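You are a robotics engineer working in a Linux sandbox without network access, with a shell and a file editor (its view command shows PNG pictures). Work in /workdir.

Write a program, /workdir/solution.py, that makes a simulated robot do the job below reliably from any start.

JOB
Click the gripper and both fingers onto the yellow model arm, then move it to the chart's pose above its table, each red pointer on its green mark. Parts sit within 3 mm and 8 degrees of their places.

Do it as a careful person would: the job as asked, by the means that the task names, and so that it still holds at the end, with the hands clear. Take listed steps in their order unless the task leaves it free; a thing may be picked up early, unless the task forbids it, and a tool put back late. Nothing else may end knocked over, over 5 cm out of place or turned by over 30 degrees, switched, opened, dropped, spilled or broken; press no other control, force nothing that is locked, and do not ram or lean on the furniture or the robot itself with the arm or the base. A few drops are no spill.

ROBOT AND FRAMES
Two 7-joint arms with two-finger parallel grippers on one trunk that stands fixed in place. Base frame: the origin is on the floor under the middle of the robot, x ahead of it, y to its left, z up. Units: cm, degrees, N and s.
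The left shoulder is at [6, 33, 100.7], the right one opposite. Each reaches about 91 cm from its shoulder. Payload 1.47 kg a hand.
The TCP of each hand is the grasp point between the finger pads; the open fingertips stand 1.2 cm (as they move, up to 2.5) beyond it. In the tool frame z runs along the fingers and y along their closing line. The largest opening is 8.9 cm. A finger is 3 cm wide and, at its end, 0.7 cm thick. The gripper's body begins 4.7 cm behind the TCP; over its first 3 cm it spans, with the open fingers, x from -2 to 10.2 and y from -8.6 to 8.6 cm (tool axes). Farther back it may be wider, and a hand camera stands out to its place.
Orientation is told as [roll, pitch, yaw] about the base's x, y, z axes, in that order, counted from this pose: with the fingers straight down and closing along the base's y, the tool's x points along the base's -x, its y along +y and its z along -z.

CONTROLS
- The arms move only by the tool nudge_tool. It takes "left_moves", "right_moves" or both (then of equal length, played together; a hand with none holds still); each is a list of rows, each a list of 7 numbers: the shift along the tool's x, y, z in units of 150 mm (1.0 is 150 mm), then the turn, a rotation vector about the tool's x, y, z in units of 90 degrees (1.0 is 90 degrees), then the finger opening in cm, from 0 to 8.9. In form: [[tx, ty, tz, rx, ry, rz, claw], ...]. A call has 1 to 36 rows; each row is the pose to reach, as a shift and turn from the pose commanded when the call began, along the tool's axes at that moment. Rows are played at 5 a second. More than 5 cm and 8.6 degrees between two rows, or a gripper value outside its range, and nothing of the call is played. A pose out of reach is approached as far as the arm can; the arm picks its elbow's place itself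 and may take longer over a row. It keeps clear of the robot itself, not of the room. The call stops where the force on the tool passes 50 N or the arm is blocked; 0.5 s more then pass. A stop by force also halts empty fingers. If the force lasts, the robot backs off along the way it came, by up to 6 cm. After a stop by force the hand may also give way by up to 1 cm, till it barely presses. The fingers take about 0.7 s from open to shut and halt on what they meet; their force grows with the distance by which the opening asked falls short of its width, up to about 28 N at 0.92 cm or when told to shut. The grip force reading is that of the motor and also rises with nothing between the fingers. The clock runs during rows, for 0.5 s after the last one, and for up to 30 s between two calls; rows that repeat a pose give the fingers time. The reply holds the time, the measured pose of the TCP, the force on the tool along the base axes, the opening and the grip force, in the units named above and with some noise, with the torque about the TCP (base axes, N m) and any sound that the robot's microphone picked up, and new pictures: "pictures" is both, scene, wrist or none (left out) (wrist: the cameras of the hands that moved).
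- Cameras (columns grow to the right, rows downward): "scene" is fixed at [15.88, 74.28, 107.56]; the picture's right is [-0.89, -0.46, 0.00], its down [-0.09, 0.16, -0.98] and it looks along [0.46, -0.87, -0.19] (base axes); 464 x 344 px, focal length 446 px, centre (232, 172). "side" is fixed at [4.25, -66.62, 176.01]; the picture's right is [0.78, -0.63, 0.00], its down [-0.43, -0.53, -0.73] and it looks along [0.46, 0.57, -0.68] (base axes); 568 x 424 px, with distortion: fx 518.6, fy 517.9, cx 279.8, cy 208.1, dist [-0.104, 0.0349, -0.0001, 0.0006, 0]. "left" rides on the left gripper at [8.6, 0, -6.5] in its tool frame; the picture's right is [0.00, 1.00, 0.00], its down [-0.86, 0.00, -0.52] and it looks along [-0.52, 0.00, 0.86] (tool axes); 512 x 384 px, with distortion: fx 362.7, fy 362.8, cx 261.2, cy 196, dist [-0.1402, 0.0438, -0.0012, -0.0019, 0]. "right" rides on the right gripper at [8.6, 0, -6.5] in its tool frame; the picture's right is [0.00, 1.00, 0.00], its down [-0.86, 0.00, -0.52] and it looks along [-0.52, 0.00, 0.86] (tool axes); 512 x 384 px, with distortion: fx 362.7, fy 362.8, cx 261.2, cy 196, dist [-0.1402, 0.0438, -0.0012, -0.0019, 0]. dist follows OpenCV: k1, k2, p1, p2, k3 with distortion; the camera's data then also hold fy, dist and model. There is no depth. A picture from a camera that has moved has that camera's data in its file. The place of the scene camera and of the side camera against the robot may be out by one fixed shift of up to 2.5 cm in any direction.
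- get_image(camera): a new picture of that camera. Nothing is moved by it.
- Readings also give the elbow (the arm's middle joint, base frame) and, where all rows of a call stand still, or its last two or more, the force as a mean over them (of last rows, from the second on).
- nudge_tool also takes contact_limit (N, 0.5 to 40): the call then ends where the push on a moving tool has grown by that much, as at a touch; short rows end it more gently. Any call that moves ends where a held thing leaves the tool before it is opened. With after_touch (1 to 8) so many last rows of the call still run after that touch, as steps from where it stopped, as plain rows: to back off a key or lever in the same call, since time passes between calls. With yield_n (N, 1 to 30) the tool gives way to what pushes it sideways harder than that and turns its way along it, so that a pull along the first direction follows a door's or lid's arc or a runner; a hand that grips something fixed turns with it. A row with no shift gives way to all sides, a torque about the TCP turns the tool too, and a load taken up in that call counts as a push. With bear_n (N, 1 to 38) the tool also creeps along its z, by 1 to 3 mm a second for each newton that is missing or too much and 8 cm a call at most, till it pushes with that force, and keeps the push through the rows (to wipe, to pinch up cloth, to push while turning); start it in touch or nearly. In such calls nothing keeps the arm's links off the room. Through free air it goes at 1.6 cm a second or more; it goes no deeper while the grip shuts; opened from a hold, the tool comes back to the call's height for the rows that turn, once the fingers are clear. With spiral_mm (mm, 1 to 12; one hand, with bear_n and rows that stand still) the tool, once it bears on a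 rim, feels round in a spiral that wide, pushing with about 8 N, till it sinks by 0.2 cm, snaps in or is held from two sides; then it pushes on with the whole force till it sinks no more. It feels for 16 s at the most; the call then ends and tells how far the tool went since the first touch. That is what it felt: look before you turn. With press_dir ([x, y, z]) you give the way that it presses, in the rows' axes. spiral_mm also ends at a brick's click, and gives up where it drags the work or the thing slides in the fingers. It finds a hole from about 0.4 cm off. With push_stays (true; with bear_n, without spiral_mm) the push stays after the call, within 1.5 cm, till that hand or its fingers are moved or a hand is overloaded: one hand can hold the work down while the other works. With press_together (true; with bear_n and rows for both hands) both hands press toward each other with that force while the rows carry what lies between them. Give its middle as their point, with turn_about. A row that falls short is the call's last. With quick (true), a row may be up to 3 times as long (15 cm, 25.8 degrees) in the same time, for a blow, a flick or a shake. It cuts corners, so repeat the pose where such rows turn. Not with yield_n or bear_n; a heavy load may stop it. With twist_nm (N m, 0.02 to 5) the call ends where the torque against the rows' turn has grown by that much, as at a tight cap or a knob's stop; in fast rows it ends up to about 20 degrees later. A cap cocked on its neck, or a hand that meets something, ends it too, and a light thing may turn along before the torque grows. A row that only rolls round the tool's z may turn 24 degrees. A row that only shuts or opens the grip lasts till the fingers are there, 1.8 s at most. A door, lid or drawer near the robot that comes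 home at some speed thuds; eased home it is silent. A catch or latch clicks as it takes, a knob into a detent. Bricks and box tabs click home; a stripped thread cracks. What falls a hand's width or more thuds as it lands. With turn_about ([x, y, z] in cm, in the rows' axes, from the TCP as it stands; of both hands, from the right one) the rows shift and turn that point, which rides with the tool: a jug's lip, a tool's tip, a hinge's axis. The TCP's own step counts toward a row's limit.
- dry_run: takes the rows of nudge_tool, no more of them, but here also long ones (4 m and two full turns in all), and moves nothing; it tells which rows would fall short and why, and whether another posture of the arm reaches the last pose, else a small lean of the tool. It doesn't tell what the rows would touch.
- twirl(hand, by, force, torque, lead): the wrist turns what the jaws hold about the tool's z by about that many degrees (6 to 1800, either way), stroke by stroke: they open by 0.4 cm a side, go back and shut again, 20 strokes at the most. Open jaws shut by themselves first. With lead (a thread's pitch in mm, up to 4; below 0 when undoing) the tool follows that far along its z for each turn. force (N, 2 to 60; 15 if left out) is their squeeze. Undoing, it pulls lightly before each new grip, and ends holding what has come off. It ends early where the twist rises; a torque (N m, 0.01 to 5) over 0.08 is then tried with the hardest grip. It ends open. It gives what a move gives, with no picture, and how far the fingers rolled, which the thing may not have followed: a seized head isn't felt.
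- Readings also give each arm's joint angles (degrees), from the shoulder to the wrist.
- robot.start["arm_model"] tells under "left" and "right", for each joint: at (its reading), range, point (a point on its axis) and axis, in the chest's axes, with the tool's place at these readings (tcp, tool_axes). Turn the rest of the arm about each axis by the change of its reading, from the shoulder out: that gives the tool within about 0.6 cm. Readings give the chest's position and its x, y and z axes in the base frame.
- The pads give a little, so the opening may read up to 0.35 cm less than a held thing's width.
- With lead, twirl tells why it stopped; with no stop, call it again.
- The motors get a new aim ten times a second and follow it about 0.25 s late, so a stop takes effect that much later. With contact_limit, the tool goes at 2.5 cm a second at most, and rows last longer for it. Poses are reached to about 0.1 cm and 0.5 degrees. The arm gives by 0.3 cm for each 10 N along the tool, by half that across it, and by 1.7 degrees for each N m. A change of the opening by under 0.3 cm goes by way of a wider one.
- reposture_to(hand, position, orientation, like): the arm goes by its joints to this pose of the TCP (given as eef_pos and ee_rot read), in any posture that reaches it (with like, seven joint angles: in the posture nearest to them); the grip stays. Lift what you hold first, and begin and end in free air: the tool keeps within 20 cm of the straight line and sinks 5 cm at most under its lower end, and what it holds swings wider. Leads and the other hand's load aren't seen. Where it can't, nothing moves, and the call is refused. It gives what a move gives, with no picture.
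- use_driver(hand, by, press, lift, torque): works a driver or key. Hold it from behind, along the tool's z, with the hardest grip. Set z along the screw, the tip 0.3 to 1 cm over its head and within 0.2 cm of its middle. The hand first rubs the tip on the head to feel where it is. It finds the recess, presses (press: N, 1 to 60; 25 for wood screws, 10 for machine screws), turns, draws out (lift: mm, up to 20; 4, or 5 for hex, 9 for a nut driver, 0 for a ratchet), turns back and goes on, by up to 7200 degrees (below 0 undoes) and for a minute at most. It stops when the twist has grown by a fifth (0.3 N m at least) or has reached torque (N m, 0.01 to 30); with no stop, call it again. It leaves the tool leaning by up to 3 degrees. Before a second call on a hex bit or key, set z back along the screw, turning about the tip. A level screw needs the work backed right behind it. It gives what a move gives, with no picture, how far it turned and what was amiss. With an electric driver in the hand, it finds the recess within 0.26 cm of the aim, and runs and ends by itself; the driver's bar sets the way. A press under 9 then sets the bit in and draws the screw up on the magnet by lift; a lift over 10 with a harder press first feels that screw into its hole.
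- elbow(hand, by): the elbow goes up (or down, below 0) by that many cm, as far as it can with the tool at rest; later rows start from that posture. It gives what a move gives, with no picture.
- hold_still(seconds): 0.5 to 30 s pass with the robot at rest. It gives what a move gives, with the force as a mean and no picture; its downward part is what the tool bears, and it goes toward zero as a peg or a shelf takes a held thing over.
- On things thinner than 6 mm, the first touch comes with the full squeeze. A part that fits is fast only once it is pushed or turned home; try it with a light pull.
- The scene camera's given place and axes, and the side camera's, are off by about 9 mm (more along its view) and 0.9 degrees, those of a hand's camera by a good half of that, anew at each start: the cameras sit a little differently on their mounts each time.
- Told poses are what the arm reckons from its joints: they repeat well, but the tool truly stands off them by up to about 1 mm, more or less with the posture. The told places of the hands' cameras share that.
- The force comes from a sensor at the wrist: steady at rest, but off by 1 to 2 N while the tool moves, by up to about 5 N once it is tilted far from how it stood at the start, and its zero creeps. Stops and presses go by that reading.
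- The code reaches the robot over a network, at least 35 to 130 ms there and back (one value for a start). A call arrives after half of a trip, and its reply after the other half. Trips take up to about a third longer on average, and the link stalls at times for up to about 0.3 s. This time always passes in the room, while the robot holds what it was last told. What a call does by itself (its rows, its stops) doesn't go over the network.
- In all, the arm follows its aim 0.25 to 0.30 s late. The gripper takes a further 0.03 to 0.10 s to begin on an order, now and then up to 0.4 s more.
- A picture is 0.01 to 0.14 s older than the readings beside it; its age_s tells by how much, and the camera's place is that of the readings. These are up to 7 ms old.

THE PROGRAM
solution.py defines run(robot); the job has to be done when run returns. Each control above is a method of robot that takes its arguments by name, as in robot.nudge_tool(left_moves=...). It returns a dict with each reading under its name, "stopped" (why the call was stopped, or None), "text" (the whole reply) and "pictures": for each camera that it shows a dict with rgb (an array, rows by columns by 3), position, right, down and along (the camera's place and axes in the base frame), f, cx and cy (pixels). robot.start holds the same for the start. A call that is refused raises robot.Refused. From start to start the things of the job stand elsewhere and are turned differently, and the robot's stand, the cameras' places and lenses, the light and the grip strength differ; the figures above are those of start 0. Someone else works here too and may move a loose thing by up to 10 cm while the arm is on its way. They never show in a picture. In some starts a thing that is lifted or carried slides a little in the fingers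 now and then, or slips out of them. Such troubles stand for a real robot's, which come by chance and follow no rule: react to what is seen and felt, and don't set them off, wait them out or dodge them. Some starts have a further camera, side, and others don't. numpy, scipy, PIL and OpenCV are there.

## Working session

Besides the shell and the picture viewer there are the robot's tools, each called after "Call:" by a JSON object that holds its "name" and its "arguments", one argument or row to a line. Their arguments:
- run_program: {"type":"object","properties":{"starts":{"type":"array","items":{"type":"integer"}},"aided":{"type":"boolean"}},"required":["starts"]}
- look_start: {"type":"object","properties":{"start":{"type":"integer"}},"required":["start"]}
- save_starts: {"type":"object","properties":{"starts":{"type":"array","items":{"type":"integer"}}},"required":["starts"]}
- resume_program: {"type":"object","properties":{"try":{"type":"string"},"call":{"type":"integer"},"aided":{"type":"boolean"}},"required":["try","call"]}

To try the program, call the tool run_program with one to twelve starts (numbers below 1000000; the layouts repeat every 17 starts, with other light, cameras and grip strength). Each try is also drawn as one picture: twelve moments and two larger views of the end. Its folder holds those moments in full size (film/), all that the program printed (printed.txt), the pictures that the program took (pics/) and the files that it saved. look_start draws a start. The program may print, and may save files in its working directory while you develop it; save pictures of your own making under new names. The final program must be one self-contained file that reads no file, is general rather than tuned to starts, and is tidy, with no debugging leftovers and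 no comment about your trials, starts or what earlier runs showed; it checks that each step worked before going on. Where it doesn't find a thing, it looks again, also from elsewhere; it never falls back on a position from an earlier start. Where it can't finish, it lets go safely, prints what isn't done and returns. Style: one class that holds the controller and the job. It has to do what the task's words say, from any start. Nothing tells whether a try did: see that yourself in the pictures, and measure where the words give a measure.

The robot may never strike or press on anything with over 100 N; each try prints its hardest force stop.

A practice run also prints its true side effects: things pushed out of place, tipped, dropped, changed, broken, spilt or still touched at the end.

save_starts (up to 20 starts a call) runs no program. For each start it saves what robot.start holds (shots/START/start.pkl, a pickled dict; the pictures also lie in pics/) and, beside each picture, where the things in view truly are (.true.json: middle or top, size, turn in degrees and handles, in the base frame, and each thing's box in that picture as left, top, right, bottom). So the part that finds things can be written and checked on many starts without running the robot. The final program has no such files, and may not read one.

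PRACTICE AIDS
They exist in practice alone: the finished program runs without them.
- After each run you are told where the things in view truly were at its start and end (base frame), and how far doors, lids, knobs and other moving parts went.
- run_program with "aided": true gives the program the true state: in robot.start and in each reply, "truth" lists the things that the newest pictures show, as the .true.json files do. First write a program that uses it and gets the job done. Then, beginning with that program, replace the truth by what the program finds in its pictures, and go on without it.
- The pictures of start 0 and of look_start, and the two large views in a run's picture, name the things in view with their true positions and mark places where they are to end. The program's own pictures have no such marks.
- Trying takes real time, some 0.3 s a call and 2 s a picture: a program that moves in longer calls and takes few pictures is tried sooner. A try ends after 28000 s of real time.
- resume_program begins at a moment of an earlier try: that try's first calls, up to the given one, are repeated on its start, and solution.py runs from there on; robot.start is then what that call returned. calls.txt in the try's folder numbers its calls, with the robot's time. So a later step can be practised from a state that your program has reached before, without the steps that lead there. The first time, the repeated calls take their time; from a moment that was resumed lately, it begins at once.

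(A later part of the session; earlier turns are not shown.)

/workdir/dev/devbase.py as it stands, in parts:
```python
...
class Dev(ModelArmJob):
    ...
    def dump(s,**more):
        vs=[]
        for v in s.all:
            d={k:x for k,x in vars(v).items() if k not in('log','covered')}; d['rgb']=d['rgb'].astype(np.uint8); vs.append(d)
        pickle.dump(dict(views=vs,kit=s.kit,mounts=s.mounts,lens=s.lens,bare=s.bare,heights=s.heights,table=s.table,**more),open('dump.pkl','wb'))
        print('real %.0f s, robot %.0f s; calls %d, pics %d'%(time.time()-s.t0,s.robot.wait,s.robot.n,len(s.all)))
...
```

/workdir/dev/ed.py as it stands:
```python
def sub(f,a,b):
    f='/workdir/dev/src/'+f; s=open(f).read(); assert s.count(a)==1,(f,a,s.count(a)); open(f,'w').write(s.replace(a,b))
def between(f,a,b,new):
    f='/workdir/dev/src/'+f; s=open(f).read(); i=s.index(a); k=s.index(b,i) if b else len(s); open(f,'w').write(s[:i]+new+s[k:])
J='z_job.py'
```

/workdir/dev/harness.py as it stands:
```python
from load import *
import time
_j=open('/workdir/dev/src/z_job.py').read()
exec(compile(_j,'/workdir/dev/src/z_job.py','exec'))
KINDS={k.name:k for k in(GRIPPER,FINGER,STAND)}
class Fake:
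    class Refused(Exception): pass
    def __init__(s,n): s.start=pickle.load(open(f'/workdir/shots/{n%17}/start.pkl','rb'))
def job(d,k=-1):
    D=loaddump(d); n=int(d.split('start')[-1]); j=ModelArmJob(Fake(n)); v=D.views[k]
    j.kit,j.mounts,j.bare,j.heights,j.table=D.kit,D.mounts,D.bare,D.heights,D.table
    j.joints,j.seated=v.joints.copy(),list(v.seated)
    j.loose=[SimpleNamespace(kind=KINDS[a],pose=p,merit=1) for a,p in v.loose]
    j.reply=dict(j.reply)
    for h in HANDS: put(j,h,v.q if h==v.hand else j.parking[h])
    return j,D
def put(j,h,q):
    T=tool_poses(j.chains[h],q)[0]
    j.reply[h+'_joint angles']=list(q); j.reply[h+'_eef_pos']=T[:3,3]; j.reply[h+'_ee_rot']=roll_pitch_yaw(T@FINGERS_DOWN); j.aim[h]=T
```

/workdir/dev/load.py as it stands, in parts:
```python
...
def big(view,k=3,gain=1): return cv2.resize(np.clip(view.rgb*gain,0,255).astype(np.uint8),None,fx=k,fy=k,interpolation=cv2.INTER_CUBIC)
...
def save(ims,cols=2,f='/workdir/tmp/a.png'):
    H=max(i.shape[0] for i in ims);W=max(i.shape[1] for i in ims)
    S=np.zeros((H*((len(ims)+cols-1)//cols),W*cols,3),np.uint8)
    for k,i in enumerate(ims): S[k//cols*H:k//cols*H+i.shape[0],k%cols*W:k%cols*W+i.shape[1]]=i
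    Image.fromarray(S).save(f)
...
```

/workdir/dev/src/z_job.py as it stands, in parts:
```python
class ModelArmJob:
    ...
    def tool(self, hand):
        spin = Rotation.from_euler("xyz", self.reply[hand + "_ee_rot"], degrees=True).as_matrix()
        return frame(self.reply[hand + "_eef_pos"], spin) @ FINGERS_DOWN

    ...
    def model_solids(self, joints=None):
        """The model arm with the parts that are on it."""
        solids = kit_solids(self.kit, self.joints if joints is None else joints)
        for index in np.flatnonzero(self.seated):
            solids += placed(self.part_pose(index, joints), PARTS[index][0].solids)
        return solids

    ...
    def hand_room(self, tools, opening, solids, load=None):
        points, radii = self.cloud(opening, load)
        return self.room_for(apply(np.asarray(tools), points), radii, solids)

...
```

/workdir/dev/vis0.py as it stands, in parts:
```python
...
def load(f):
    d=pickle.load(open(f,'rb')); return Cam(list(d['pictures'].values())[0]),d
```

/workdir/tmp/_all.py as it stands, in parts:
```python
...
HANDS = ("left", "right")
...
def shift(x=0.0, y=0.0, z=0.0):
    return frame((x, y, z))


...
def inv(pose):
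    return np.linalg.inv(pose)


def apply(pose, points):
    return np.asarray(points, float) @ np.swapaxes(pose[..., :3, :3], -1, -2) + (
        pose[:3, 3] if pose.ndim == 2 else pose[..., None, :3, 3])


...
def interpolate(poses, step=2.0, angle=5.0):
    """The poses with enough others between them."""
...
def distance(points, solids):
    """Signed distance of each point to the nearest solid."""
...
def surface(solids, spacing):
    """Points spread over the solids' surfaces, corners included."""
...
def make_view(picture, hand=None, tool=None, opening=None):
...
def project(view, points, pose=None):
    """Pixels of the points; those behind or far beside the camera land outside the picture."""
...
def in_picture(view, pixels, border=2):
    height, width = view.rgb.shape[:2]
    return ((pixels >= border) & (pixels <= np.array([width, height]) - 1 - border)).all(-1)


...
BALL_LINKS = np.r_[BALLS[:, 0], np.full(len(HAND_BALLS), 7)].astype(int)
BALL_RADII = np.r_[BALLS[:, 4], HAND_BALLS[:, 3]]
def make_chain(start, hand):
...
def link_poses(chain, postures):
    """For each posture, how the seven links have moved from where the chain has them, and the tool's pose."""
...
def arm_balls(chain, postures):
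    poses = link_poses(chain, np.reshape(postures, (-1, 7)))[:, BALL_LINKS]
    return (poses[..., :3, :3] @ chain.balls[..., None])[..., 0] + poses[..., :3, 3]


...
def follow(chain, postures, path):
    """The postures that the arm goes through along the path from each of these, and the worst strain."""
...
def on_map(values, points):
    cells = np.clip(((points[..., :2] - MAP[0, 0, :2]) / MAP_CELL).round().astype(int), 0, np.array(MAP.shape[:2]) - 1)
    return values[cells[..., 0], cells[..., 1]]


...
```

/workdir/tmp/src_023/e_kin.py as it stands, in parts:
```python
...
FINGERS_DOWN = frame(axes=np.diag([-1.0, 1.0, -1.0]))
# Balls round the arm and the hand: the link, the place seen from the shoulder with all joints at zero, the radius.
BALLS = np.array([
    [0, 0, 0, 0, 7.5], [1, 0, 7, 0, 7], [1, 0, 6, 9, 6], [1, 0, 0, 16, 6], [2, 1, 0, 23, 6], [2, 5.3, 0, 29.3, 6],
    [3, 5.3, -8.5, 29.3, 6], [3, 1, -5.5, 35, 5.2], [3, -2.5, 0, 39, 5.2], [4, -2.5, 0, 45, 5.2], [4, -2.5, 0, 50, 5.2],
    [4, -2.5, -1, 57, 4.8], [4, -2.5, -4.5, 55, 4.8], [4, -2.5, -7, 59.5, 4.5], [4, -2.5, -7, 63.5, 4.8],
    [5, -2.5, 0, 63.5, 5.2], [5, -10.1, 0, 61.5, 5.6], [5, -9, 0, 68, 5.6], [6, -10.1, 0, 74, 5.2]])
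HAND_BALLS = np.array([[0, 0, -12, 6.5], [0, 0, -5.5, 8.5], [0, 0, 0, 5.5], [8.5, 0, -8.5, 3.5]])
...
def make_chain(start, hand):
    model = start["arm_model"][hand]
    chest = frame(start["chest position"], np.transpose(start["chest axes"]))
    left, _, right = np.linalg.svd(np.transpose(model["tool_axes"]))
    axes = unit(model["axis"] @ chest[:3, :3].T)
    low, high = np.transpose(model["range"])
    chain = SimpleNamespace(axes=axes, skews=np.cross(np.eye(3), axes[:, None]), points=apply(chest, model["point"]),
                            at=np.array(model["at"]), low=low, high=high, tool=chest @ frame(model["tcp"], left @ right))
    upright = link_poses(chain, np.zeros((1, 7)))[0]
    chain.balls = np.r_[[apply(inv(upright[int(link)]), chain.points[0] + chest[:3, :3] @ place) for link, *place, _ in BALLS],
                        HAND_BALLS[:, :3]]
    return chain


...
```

```bash
cd /workdir/runs; f(){ grep -v "^parts_seen\|^measure_\|^search_near\|^put_down\|^seat \|^recover\|click\|^forget" $1/log.txt | sed -e 's/parts block[^|]*|\?//; s/array//g; s/ cpu [0-9]*//; s/the force on the tool changed.*/touch/' | cut -c 1-${2:-150}; }; f 030_start64 | sed -n '4,60p'
```

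```text
read_goal [48-54 v11] [-30.  30.  60.  90.  90.]
pick [54-67 v13] (True, 'right', 'total 1.8 lean 15 open 4.8', ([0.9]), 2.6)
TEST DROP gripper [-0.5  -1.17 30.18]
take_stock [91-91 v16]  finger [ -5.18 -10.75] z1.0 m1.37 err [ 0.05 -0.06 -0.04] tilt 0/0 | finger [-22.71  -9.71] z1.0 m1.29 err [ 0.03 -0.02 -0.05]
inspect [91-97 v18] (([ 29.88, -60.11, 119.43, -59.06,   2.58]), [30.0, -60.0, 120.0, -60.1, 0.0], ([-59.48,  88.52, -63.  , 151.48,  87.45]))
pick [97-107 v20] (True, 'left', 'total 1.6 lean 15 open 3.4', ([0.52]), 1.2)
TEST DROP finger [-2.19 -2.02 37.31]
   [110 nudge_tool] ['heard: thud']
take_stock [128-128 v23]  finger [-22.71  -9.71] z1.0 m1.29 err [ 0.03 -0.02 -0.05] tilt 0/0 | finger [3.09 6.69] z1.0 m1.05 err [25.83 16.39 -0.01] t
inspect [128-134 v25] (([ 29.76, -60.18, 119.52, -58.96,   0.47]), [30.0, -60.0, 120.0, -60.1, -0.0], ([-60.  ,  88.93, -62.  , 149.52,  88.5 ]))
take_stock [160-160 v29]  finger [-22.71  -9.71] z1.0 m1.29 err [ 0.03 -0.02 -0.05] tilt 0/0 | finger [-11.33   0.45] z0.0 m1.13 err [11.39 11.25 -0.3
pick [134-160 v29] (False, 'left', 'total 4.4 lean 45 open 2.4', ([ nan, 0.54, 0.53]), None)
pick [160-174 v31] (True, 'left', 'total 1.9 lean 15 open 3.4', ([0.6]), 1.2)
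   [181 nudge_tool] ['heard: snap, snap', "stopped in row 15 (left hand): touch
take_stock [211-211 v38]  finger [0.92 5.21] z-1.0 m1.02 err [  1.16   6.81 -25.6 ] tilt 0/180
pick [185-211 v38] (False, 'left', 'total 2.0 lean 15 open 3.4', ([0.28, 0.31,  nan]), None)
shift_part [185-211 v38] 
turn_joints [211-220 v38] (True, 2, ([ 89.76, -60.18, 119.52, -58.96,   0.74]), [89.6, -60.0, 120.0, -59.8, 0.0])
take_stock [246-246 v42] 
pick [220-246 v42] (False, 'left', 'total 4.2 lean 30 open 3.4', ([0.77, 0.75]), None)
shift_part [211-246 v42] 
inspect [246-256 v44] (([ 89.44, -60.64, 120.23, -59.25,   0.29]), [89.6, -60.0, 120.0, -59.8, 0.0], ([-120.  ,   89.  ,  -64.  ,  150.  ,   87.19]))
turn_joints [256-266 v44] (True, 2, ([ 30.  , -60.64, 120.23, -59.25,   0.29]), [30.3, -60.0, 120.0, -59.9, 0.0])
inspect [266-275 v46] (([ 30.02, -60.1 , 119.85, -59.58,   1.26]), [30.3, -60.0, 120.0, -59.9, 0.0], ([-59.48,  89.  , -62.  , 149.92,  93.04]))
take_stock [318-318 v56] 
take_stock [336-336 v59]  finger [3.88 7.95] z1.0 m0.93 err [  4.11   9.55 -26.61] tilt 0/0
find_again [275-336 v59] 
route [336-336 v59] NO ROUTE ('left', [58.7, 43.4, -3.7, 71.8, -46.7, 95.1, 129.6], [6.29, 18.09, 4.46, 123.83, 75.26, 37.21, 58.54], [-69.9, -40.8, 1
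route [336-336 v59] NO ROUTE ('left', [58.7, 43.4, -3.7, 71.8, -46.7, 95.1, 129.6], [6.29, 18.09, 4.46, 123.83, 75.26, 37.21, 58.54], [-69.9, -40.8, 1
route [336-336 v59] NO ROUTE ('left', [58.7, 43.4, -3.7, 71.8, -46.7, 95.1, 129.6], [6.29, 18.09, 4.46, 123.83, 75.26, 37.21, 58.54], [-69.9, -40.8, 1
route [336-336 v59] NO ROUTE ('left', [58.7, 43.4, -3.7, 71.8, -46.7, 95.1, 129.6], [6.29, 18.09, 4.46, 123.83, 75.26, 37.21, 58.54], [-69.9, -40.8, 1
take_stock [364-364 v63] 
pick [336-364 v63] (False, 'left', 'total 3.8 lean 45 open 3.4', ([0.79, 0.63]), None)
shift_part [336-364 v63] 
take_stock [409-409 v73] 
take_stock [427-427 v76]  finger [3.97 7.63] z-1.0 m0.96 err [  4.2    9.22 -26.62] tilt 0/180
find_again [364-427 v76] 
take_stock [458-458 v81]  finger [-10.49   1.89] z1.0 m1.09 err [-10.26   3.49 -25.61] tilt 0/0
pick [427-458 v81] (False, 'left', 'total 1.2 lean 30 open 3.4', ([ nan, 0.44, 0.41]), None)
shift_part [427-458 v81] 
take_stock [479-479 v85]  finger [-0.05  5.16] z1.0 m0.99 err [  0.19   6.76 -25.62] tilt 0/0
pick [458-479 v85] (False, 'right', 'total 3.9 lean 15 open 3.4', ([0.22, 0.16,  nan]), None)
turn_joints [479-490 v85] (True, 2, ([-29.98, -60.1 , 119.85, -59.58,   1.26]), [-29.8, -60.0, 119.8, -60.0, 0.0])
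take_stock [524-524 v90] 
pick [490-524 v90] (False, 'left', 'total 4.3 lean 45 open 3.4', ([0.73, 0.74, 0.71]), None)
shift_part [479-524 v90] 
inspect [524-535 v92] (([-30.  , -59.99, 119.52, -59.53,  -1.64]), [-29.8, -60.0, 119.8, -60.0, 0.0], ([ -0.  ,  89.48, -63.33, 151.  ,  86.14]))
turn_joints [535-547 v92] (True, 2, ([ 30.  , -59.99, 119.52, -59.53,  -1.64]), [29.9, -60.0, 120.0, -60.0, 0.0])
inspect [547-555 v94] (([ 29.81, -60.15, 119.97, -59.71,   0.68]), [29.9, -60.0, 120.0, -60.0, 0.0], ([-59.48,  89.48, -61.44, 150.48,  90.29]))
take_stock [597-597 v104] 
take_stock [615-615 v107] 
take_stock [632-632 v110] 
take_stock [645-645 v113] 
take_stock [655-655 v116] 
take_stock [667-667 v119]  finger [-16.71 -50.71] z0.0 m1.27 err [-0.08  0.02  0.03] tilt 90/90
find_again [555-667 v119] 
pick [667-680 v121] (True, 'right', 'total 5.1 lean 0 open 3.4', ([0.68]), 1.2)
```

```bash
cd /workdir/runs; grep -B4 -A4 "leant" 030_start67/log.txt | sed -e 's/array//g' | cut -c 1-200; python3 - <<'E'
import pickle
D=pickle.load(open('/workdir/runs/030_start67/dump.pkl','rb'))
E
```

```text
parts_seen [294-294 v42 cpu 0] ([True, True, False], ([0.91, 0.69, 0.12]))
inspect [286-294 v42 cpu 3] (([ 29.92, -59.83, 120.04, -59.22,   0.11]), [29.8, -59.7, 120.0, -59.4, -0.1], ([-60.  ,  90.52, -60.  , 149.52,  90.29]))
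take_stock [337-337 v52 cpu 3] parts block [-11.57  14.09] z1.0 m1.64 err [ 0.    0.06 -0.07] tilt 0/0 | finger [  1.7  -13.28] z0.0 m1.54 err [-0.08 -0.06 -0.01] tilt 90/90
find_again [294-337 v52 cpu 5] 
   [346 nudge_tool] ['the left forearm leant on something, up to 5 N']
   [347 nudge_tool] ['the left forearm leant on something, up to 5 N']
take_stock [362-362 v57 cpu 1] parts block [-11.57  14.09] z1.0 m1.64 err [ 0.    0.06 -0.07] tilt 0/0 | finger [  1.81 -13.22] z0.0 m1.54 err [ 0.03  0.01 -0.07] tilt 90/90
search_near [347-362 v57 cpu 4] 
pick [337-362 v57 cpu 4] (False, 'left', 'total 3.7 lean 0 open 3.4', ([0.24,  nan, 0.07]), None)
parts_seen [372-372 v59 cpu 0] ([True, True, False], ([0.91, 0.68, 0.13]))
```

```bash
cd /workdir/dev; sed -n '338,349p' ../runs/030_start67/calls.txt | tr '\n' ';'; cat > t25.py <<'E'
from harness import *
j,D=job('/workdir/runs/030_start67',53)
for k in (53,54):
    v=D.views[k]; print(k,v.tag,v.call,v.q,v.tool[:3,3],v.tool[:3,2])
    b=arm_balls(j.chains['left'],v.q)[0]
    print((distance(b,j.model_solids())-BALL_RADII).round(1)); print((b[:,2]-74-on_map(j.heights,b)-BALL_RADII).round(1))
    print(j.hand_room([v.tool],3.4,j.model_solids()))
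print(np.c_[BALL_LINKS,b,BALL_RADII][8:19])
save([big(D.views[k],1) for k in (53,54)])
E
python3 t25.py; cd ../runs; cat 02[0-7]_*/log.txt 030_*/log.txt | python3 -c "
import sys,re,numpy as np
S={}
for l in sys.stdin:
    if l.startswith('take_stock'):
        for m in re.finditer(r'(finger|gripper) \[(.*?)\] z(\S+) m(\S+) err \[(.*?)\]',l):
            S.setdefault((m[1],m[2]),(m[1],abs(float(m[3]))>.5,float(m[4]),np.linalg.norm([float(x) for x in m[5].split()])<1))
for k in('finger','gripper'):
  for up in(True,False):
    for ok in(True,False):
        a=sorted(v[2] for v in S.values() if v[0]==k and v[1]==up and v[3]==ok); print(k,up,ok,len(a),a[:14] if ok else a[::-1][:25])
"
```

```text
338 555.2 s reposture_to;339 556.8 s nudge_tool;340 557.7 s nudge_tool;341 557.8 s get_image;342 561.1 s nudge_tool;343 561.9 s nudge_tool;344 562.0 s get_image;345 564.0 s nudge_tool;346 566.5 s nudge_tool;347 567.9 s reposture_to;348 569.6 s nudge_tool;349 570.4 s nudge_tool;53 pick 342 [  26.8   45.8   11.3   67.3   -8.6   67.9 -111.8] [61.36 -4.12 86.86] [-0. -0. -1.]
[42.9 42.6 39.3 37.8 35.5 30.2 33.8 28.6 23.5 18.4 14.2 10.4 14.  14.2 12.8  6.4  9.4  5.7  5.8  4.6  3.7  5.8 11.8]
[19.2 19.7 27.  31.9 36.  37.4 38.6 40.7 41.6 39.4 37.5 35.2 36.  34.6 32.8 32.4 34.  27.5 21.9 18.3  9.8  7.3 17.9]
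[3.]
54 pick 345 [  26.6   49.7   11.2   70.7   -9.6   60.6 -111.7] [61.4  -4.13 80.8 ] [-0. -0. -1.]
[42.9 42.6 38.8 36.7 34.  28.5 32.  26.2 20.4 15.2 11.1  7.4 11.4 12.1 10.9  3.8  6.6  4.8  6.6  5.7  2.6  1.7  6.1]
[19.2 19.7 26.5 31.  34.8 35.7 36.9 38.2 38.4 35.4 33.  29.9 30.9 29.  26.8 26.4 27.9 21.5 15.8 12.3  3.8  1.3 11.9]
[3.]
[[  3.    38.82  13.99 117.6    5.2 ]
 [  4.    42.89  10.72 114.64   5.2 ]
 [  4.    46.28   7.99 112.18   5.2 ]
 [  4.    50.41   3.4  108.74   4.8 ]
 [  4.    46.87   1.76 109.73   4.8 ]
 [  4.    48.36  -2.65 107.52   4.5 ]
 [  4.    51.08  -4.83 105.56   4.8 ]
 [  5.    55.48   0.61 105.56   5.2 ]
 [  5.    61.43  -4.13 107.55   5.6 ]
 [  5.    60.55  -3.45 101.05   5.6 ]
 [  6.    61.4   -4.16  95.05   5.2 ]]
finger True True 129 [1.06, 1.09, 1.12, 1.13, 1.15, 1.15, 1.18, 1.18, 1.18, 1.19, 1.19, 1.19, 1.19, 1.19]
finger True False 18 [1.22, 1.17, 1.11, 1.09, 1.08, 1.05, 1.03, 1.02, 1.02, 1.02, 1.01, 0.99, 0.99, 0.97, 0.96, 0.96, 0.93, 0.91]
finger False True 47 [1.25, 1.27, 1.27, 1.3, 1.3, 1.35, 1.36, 1.36, 1.38, 1.4, 1.42, 1.44, 1.47, 1.49]
finger False False 5 [1.13, 1.11, 1.11, 1.07, 1.04]
gripper True True 73 [1.57, 1.57, 1.58, 1.59, 1.6, 1.62, 1.62, 1.62, 1.65, 1.65, 1.67, 1.67, 1.67, 1.68]
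gripper True False 1 [1.09]
gripper False True 11 [1.64, 1.65, 1.65, 1.68, 1.69, 1.7, 1.7, 1.71, 1.75, 1.82, 1.91]
gripper False False 0 []
```

View /workdir/tmp/a.png

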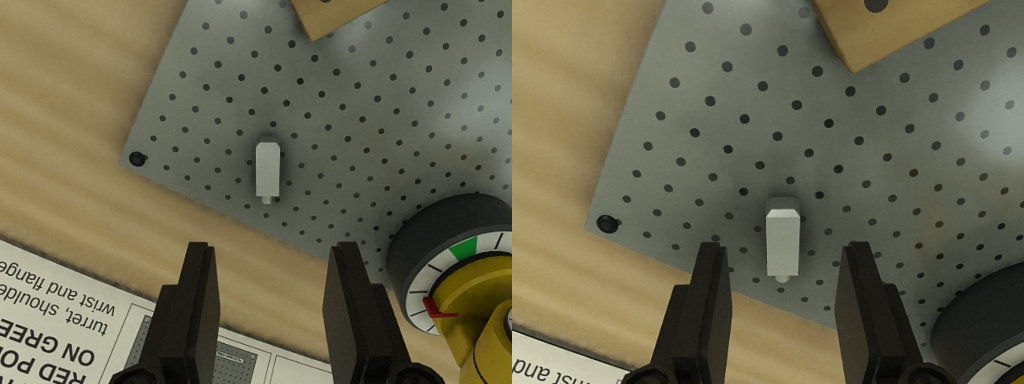

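```bash
cd /workdir/dev; ls ../shots/*/pics/*side.png | tr '\n' ' '; cat balls.txt | head -30; cat > t26.py <<'E'
from load import *
ims=[]
for s in (0,3,5,61):
    d=pickle.load(open(f'/workdir/shots/{s}/start.pkl','rb'))
    if 'side' not in d['pictures']: continue
    v=make_view(d['pictures']['side']); im=big(v,1,1.2)
    for h in HANDS:
        c=make_chain(d,h); b=arm_balls(c,np.array(d[h+'_joint angles']))[0]
        for p,r,l in zip(b,BALL_RADII,BALL_LINKS):
            z=apply(inv(v.pose),p)[2]
            if z>10 and 3<=l<7: cv2.circle(im,tuple(project(v,p).astype(int).tolist()),int(r*v.focal[0]/z),(255,0,0) if l==4 else (0,255,0),1)
    ims.append(im)
save(ims)
E
python3 t26.py
```

```text
../shots/0/pics/000_side.png ../shots/1/pics/000_side.png ../shots/10/pics/000_side.png ../shots/11/pics/000_side.png ../shots/12/pics/000_side.png ../shots/13/pics/000_side.png ../shots/14/pics/000_side.png ../shots/15/pics/000_side.png ../shots/16/pics/000_side.png ../shots/2/pics/000_side.png ../shots/3/pics/000_side.png ../shots/4/pics/000_side.png ../shots/5/pics/000_side.png ../shots/6/pics/000_side.png ../shots/61/pics/000_side.png ../shots/7/pics/000_side.png ../shots/8/pics/000_side.png ../shots/9/pics/000_side.png [(1,0,0,0,7.5),(2,0,-7,0,7),(2,0,-6,9,6),(2,0,0,16,6),(3,1,2,23,6),(3,5.25,4,29.3,6),(4,5.25,-3,29.3,5.5),(4,1,-5,34,4.5),
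 (4,-2.5,0,39,5.2),(5,-2.5,0,45,5.2),(5,-2.5,0,50,5.2),(5,-2.5,-4.5,55,4.8),(5,-2.5,-7,59.5,4.5),(5,-2.5,-7,63.5,4.8),(6,-2.5,0,63.54,5.2),(6,-10.1,0,61,5.6),(6,-9,0,68,5.6),(7,-10.1,0,74,5)]
```

View /workdir/tmp/a.png

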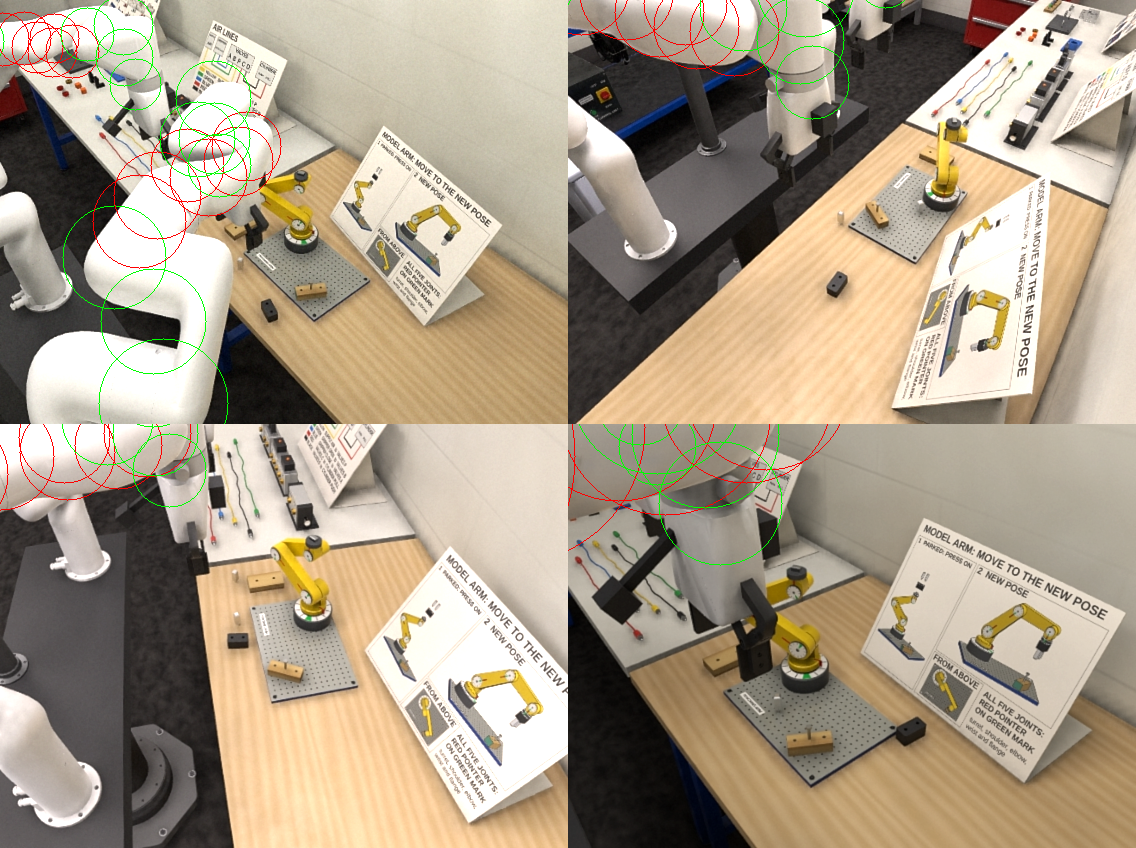

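```bash
cd /workdir/dev; cat > t27.py <<'E'
from harness import *
j,D=job('/workdir/runs/030_start67',54)
v=D.views[54]; c=j.chains['left']; up=link_poses(c,np.zeros((1,7)))[0]
print(j.seated,j.joints)
for dz in (0,1.5,3):
    q=follow(c,v.q[None],interpolate([v.tool,v.tool@shift(z=dz)],1))[0][0,-1]
    L=link_poses(c,q[None])[0]; P=surface(j.model_solids(),0.4); b=arm_balls(c,q)[0]
    d=np.linalg.norm(P[:,None]-b,axis=2)-BALL_RADII
    for k in (11,15,16,17):
        p=P[d[:,k].argmin()]
        print(dz,k,d[:,k].min().round(1),p,[apply(up[l]@inv(L[l]),p)-c.points[0] for l in (4,5)])
E
python3 t27.py; ls ../runs/030_start67/film; python3 - <<'E'
import sys; sys.path.insert(0,'/workdir/dev')
from load import *
ims=[]
for s in (1,2,4,6,7,8,9,10,11,12,13,14,15,16):
    d=pickle.load(open(f'/workdir/shots/{s}/start.pkl','rb'))
    for cam in('side','scene'):
        v=make_view(d['pictures'][cam]); 
        for h in HANDS:
            c=make_chain(d,h); b=arm_balls(c,np.array(d[h+'_joint angles']))[0]
            px=project(v,b[[11,14,15,16]])
            if in_picture(v,px,15).all(): print(s,cam,h,px[2])
E
```

```text
[True, True, False] [ 29.92 -59.83 120.04 -59.22   0.11]
0 11 7.3 [ 60.43   8.6  104.19] [array([-0.81,  9.28, 63.16]), array([-1.34,  9.28, 64.84])]
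0 15 3.7 [ 61.02   7.56 104.17] [array([-1.34,  8.84, 64.14]), array([-2.45,  8.84, 64.86])]
0 16 6.6 [ 61.02   7.56 104.17] [array([-1.34,  8.84, 64.14]), array([-2.45,  8.84, 64.86])]
0 17 4.8 [ 60.67   6.94 101.32] [array([ 1.09,  8.15, 65.64]), array([-2.57,  8.15, 67.71])]
1.5 11 6.8 [ 60.43   8.6  104.19] [array([-2.07,  9.26, 62.42]), array([-1.32,  9.26, 63.34])]
1.5 15 3.4 [ 60.67   6.94 101.32] [array([-0.25,  8.13, 64.96]), array([-2.56,  8.13, 66.21])]
1.5 16 6.2 [ 61.02   7.56 104.17] [array([-2.63,  8.83, 63.39]), array([-2.43,  8.83, 63.36])]
1.5 17 4.8 [60.66  6.97 99.53] [array([ 1.29,  8.15, 65.86]), array([-2.53,  8.15, 67.99])]
3 11 6.5 [ 60.43   8.6  104.19] [array([-3.3 ,  9.25, 61.62]), array([-1.3 ,  9.25, 61.84])]
3 15 3.0 [ 60.67   6.94 101.32] [array([-1.55,  8.12, 64.2 ]), array([-2.54,  8.12, 64.71])]
3 16 5.9 [ 60.67   6.94 101.32] [array([-1.55,  8.12, 64.2 ]), array([-2.54,  8.12, 64.71])]
3 17 4.8 [60.65  6.98 98.82] [array([ 0.58,  8.14, 65.52]), array([-2.51,  8.14, 67.21])]
00_0s.png
01_34s.png
02_57s.png
03_100s.png
04_125s.png
05_176s.png
06_220s.png
07_307s.png
08_384s.png
09_533s.png
10_624s.png
11_708s.png
2 side left [412.26 211.18]
9 side right [169.21  62.77]
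11 side left [177.48  62.52]
11 side right [205.57 162.8 ]
16 side left [289.6  175.32]
16 side right [355.91  70.03]
```

```bash
cd /workdir/dev; sed -i 's/for s in (0,3,5,61)/for s in (2,9,11,16)/; s/big(v,1,1.2)/big(v,1,0.9)/' t26.py; python3 t26.py
```

```text
(no output)
```

View /workdir/tmp/a.png

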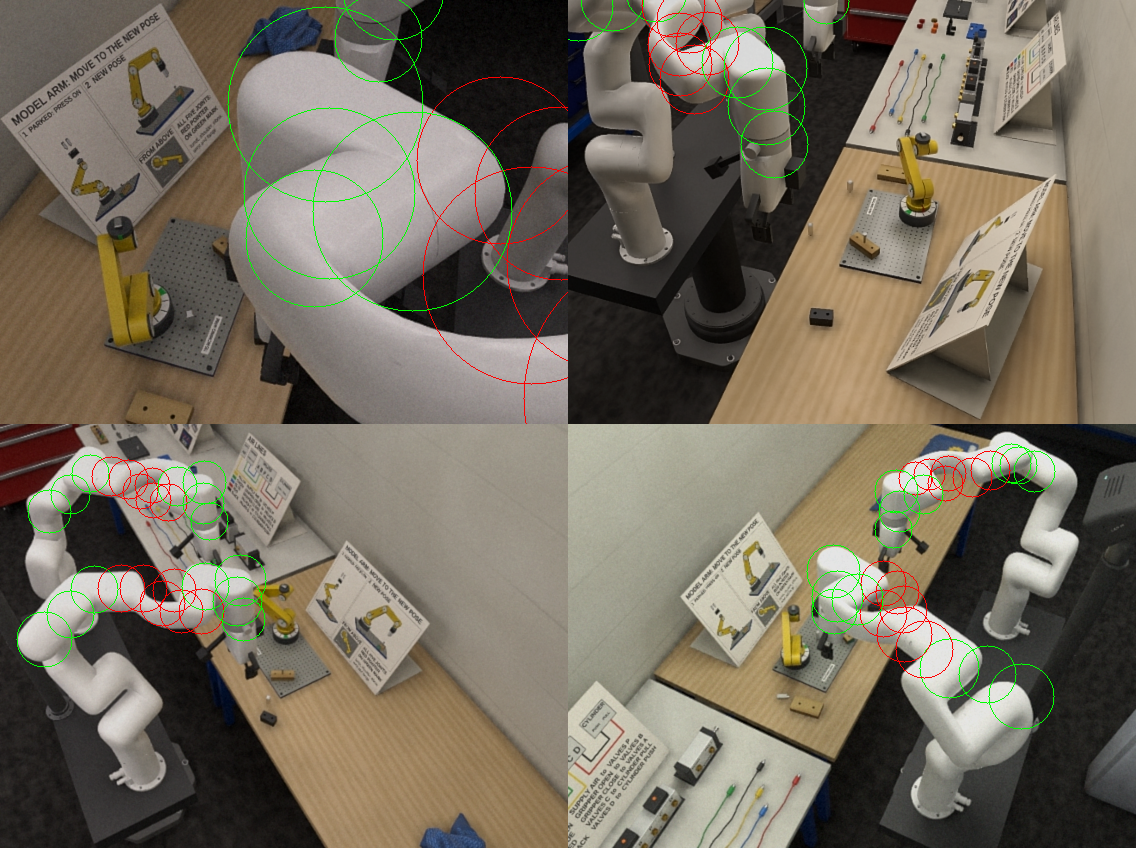

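```bash
cd /workdir/dev; cat > /workdir/tmp/edit5.py <<'E'
from ed import *
sub('e_kin.py','''    chain.balls = np.r_[[apply(inv(upright[int(link)]), chain.points[0] + chest[:3, :3] @ place) for link, *place, _ in BALLS],
                        HAND_BALLS[:, :3]]
''','''    places = chain.points[0] + BALLS[:, 1:4] * [1, -1 if hand == "left" else 1, 1] @ chest[:3, :3].T
    chain.balls = np.r_[[apply(inv(upright[link]), place) for link, place in zip(BALL_LINKS, places)], HAND_BALLS[:, :3]]
''')
sub('e_kin.py','''# Balls round the arm and the hand: the link, the place seen from the shoulder with all joints at zero, the radius.
''','''# Balls round the right arm, whose mirror image the left one is: the link, the place seen from the shoulder with
# all joints at zero, and the radius.
''')
E
PYTHONPATH=. python3 /workdir/tmp/edit5.py; sed -i 's/for s in (2,9,11,16)/for s in (11,16)/; s/3<=l<7/l<7/; s/big(v,1,0.9)/big(v,2,0.9)/; s/tuple(project(v,p).astype(int).tolist()),int(r\*v.focal\[0\]\/z)/tuple((2*project(v,p)).astype(int).tolist()),int(2*r*v.focal[0]\/z)/; s/(255,0,0) if l==4 else (0,255,0)/(255,0,0) if l%2==0 else (0,160,0)/; s/ims.append(im)/ims.append(im[:,:640] if s==11 else im[:,440:1080])/' t26.py; python3 t26.py
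```

```text
(no output)
```

View /workdir/tmp/a.png

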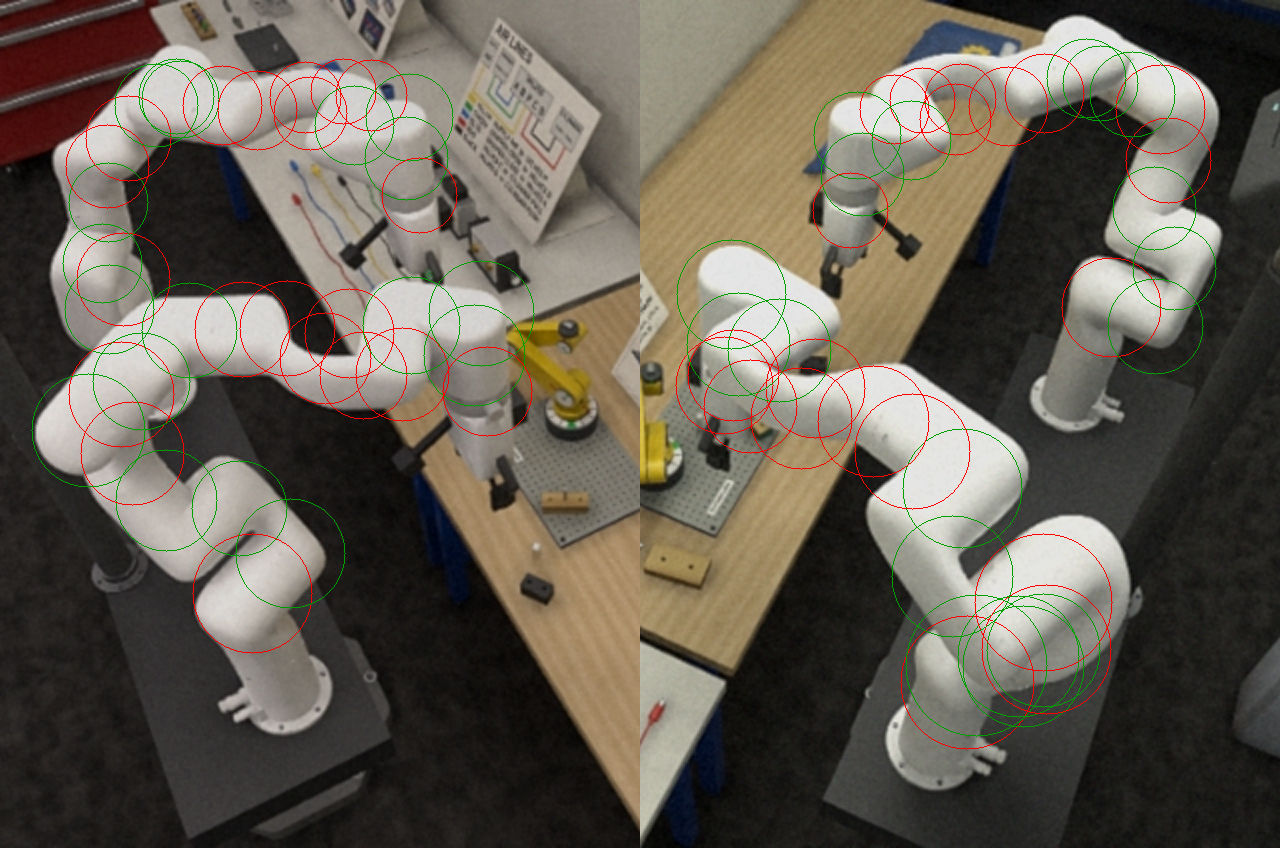

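```bash
cd /workdir/dev; cat > /workdir/tmp/edit6.py <<'E'
from ed import *
sub('e_kin.py',"[2, 5.3, 0, 29.3, 6],","[2, 5.3, 2, 29.3, 6],")
sub('e_kin.py',"[5, -2.5, 0, 63.5, 5.2], ","[5, -2.5, 1.2, 63.5, 5.2], ")
E
PYTHONPATH=. python3 /workdir/tmp/edit6.py; tail -n 16 ../runs/030_start69/calls.txt | tr '\n' ';'; grep "\[277" ../runs/030_start69/log.txt; grep -h REFUSED ../runs/02[2-9]*/log.txt ../runs/030*/log.txt | cut -d']' -f2 | sort | uniq -c; grep -c REFUSED ../runs/02[2-9]*/log.txt | grep -v ":0"; grep -h "out of reach" ../runs/02[2-9]*/log.txt ../runs/030*/log.txt | cut -c 1-200;  grep -l leant ../runs/0*/log.txt
```

```text
267 382.0 s reposture_to;268 384.0 s reposture_to;269 385.7 s reposture_to;270 387.3 s nudge_tool;271 389.5 s nudge_tool;272 391.2 s nudge_tool;273 399.0 s nudge_tool;274 406.8 s nudge_tool;275 408.6 s nudge_tool;276 410.0 s nudge_tool;277 411.2 s nudge_tool;278 414.6 s reposture_to;279 416.8 s reposture_to;280 418.9 s reposture_to;281 421.1 s reposture_to;282 423.2 s reposture_to;   [277 nudge_tool] ['right hand out of reach, approached as far as the arm can: row 3 (row 3: the arm would meet the other arm; short by 1.2 cm and 0.0']
     18  REFUSED it found no way there; nothing moved
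../runs/022_start24/log.txt:1
../runs/022_start35/log.txt:1
../runs/023_start8/log.txt:1
../runs/024_start39/log.txt:4
../runs/024_start42/log.txt:1
   [277 nudge_tool] ['right hand out of reach, approached as far as the arm can: row 3 (row 3: the arm would meet the other arm; short by 1.2 cm and 0.0']
../runs/016_start12/log.txt
../runs/030_start67/log.txt
```

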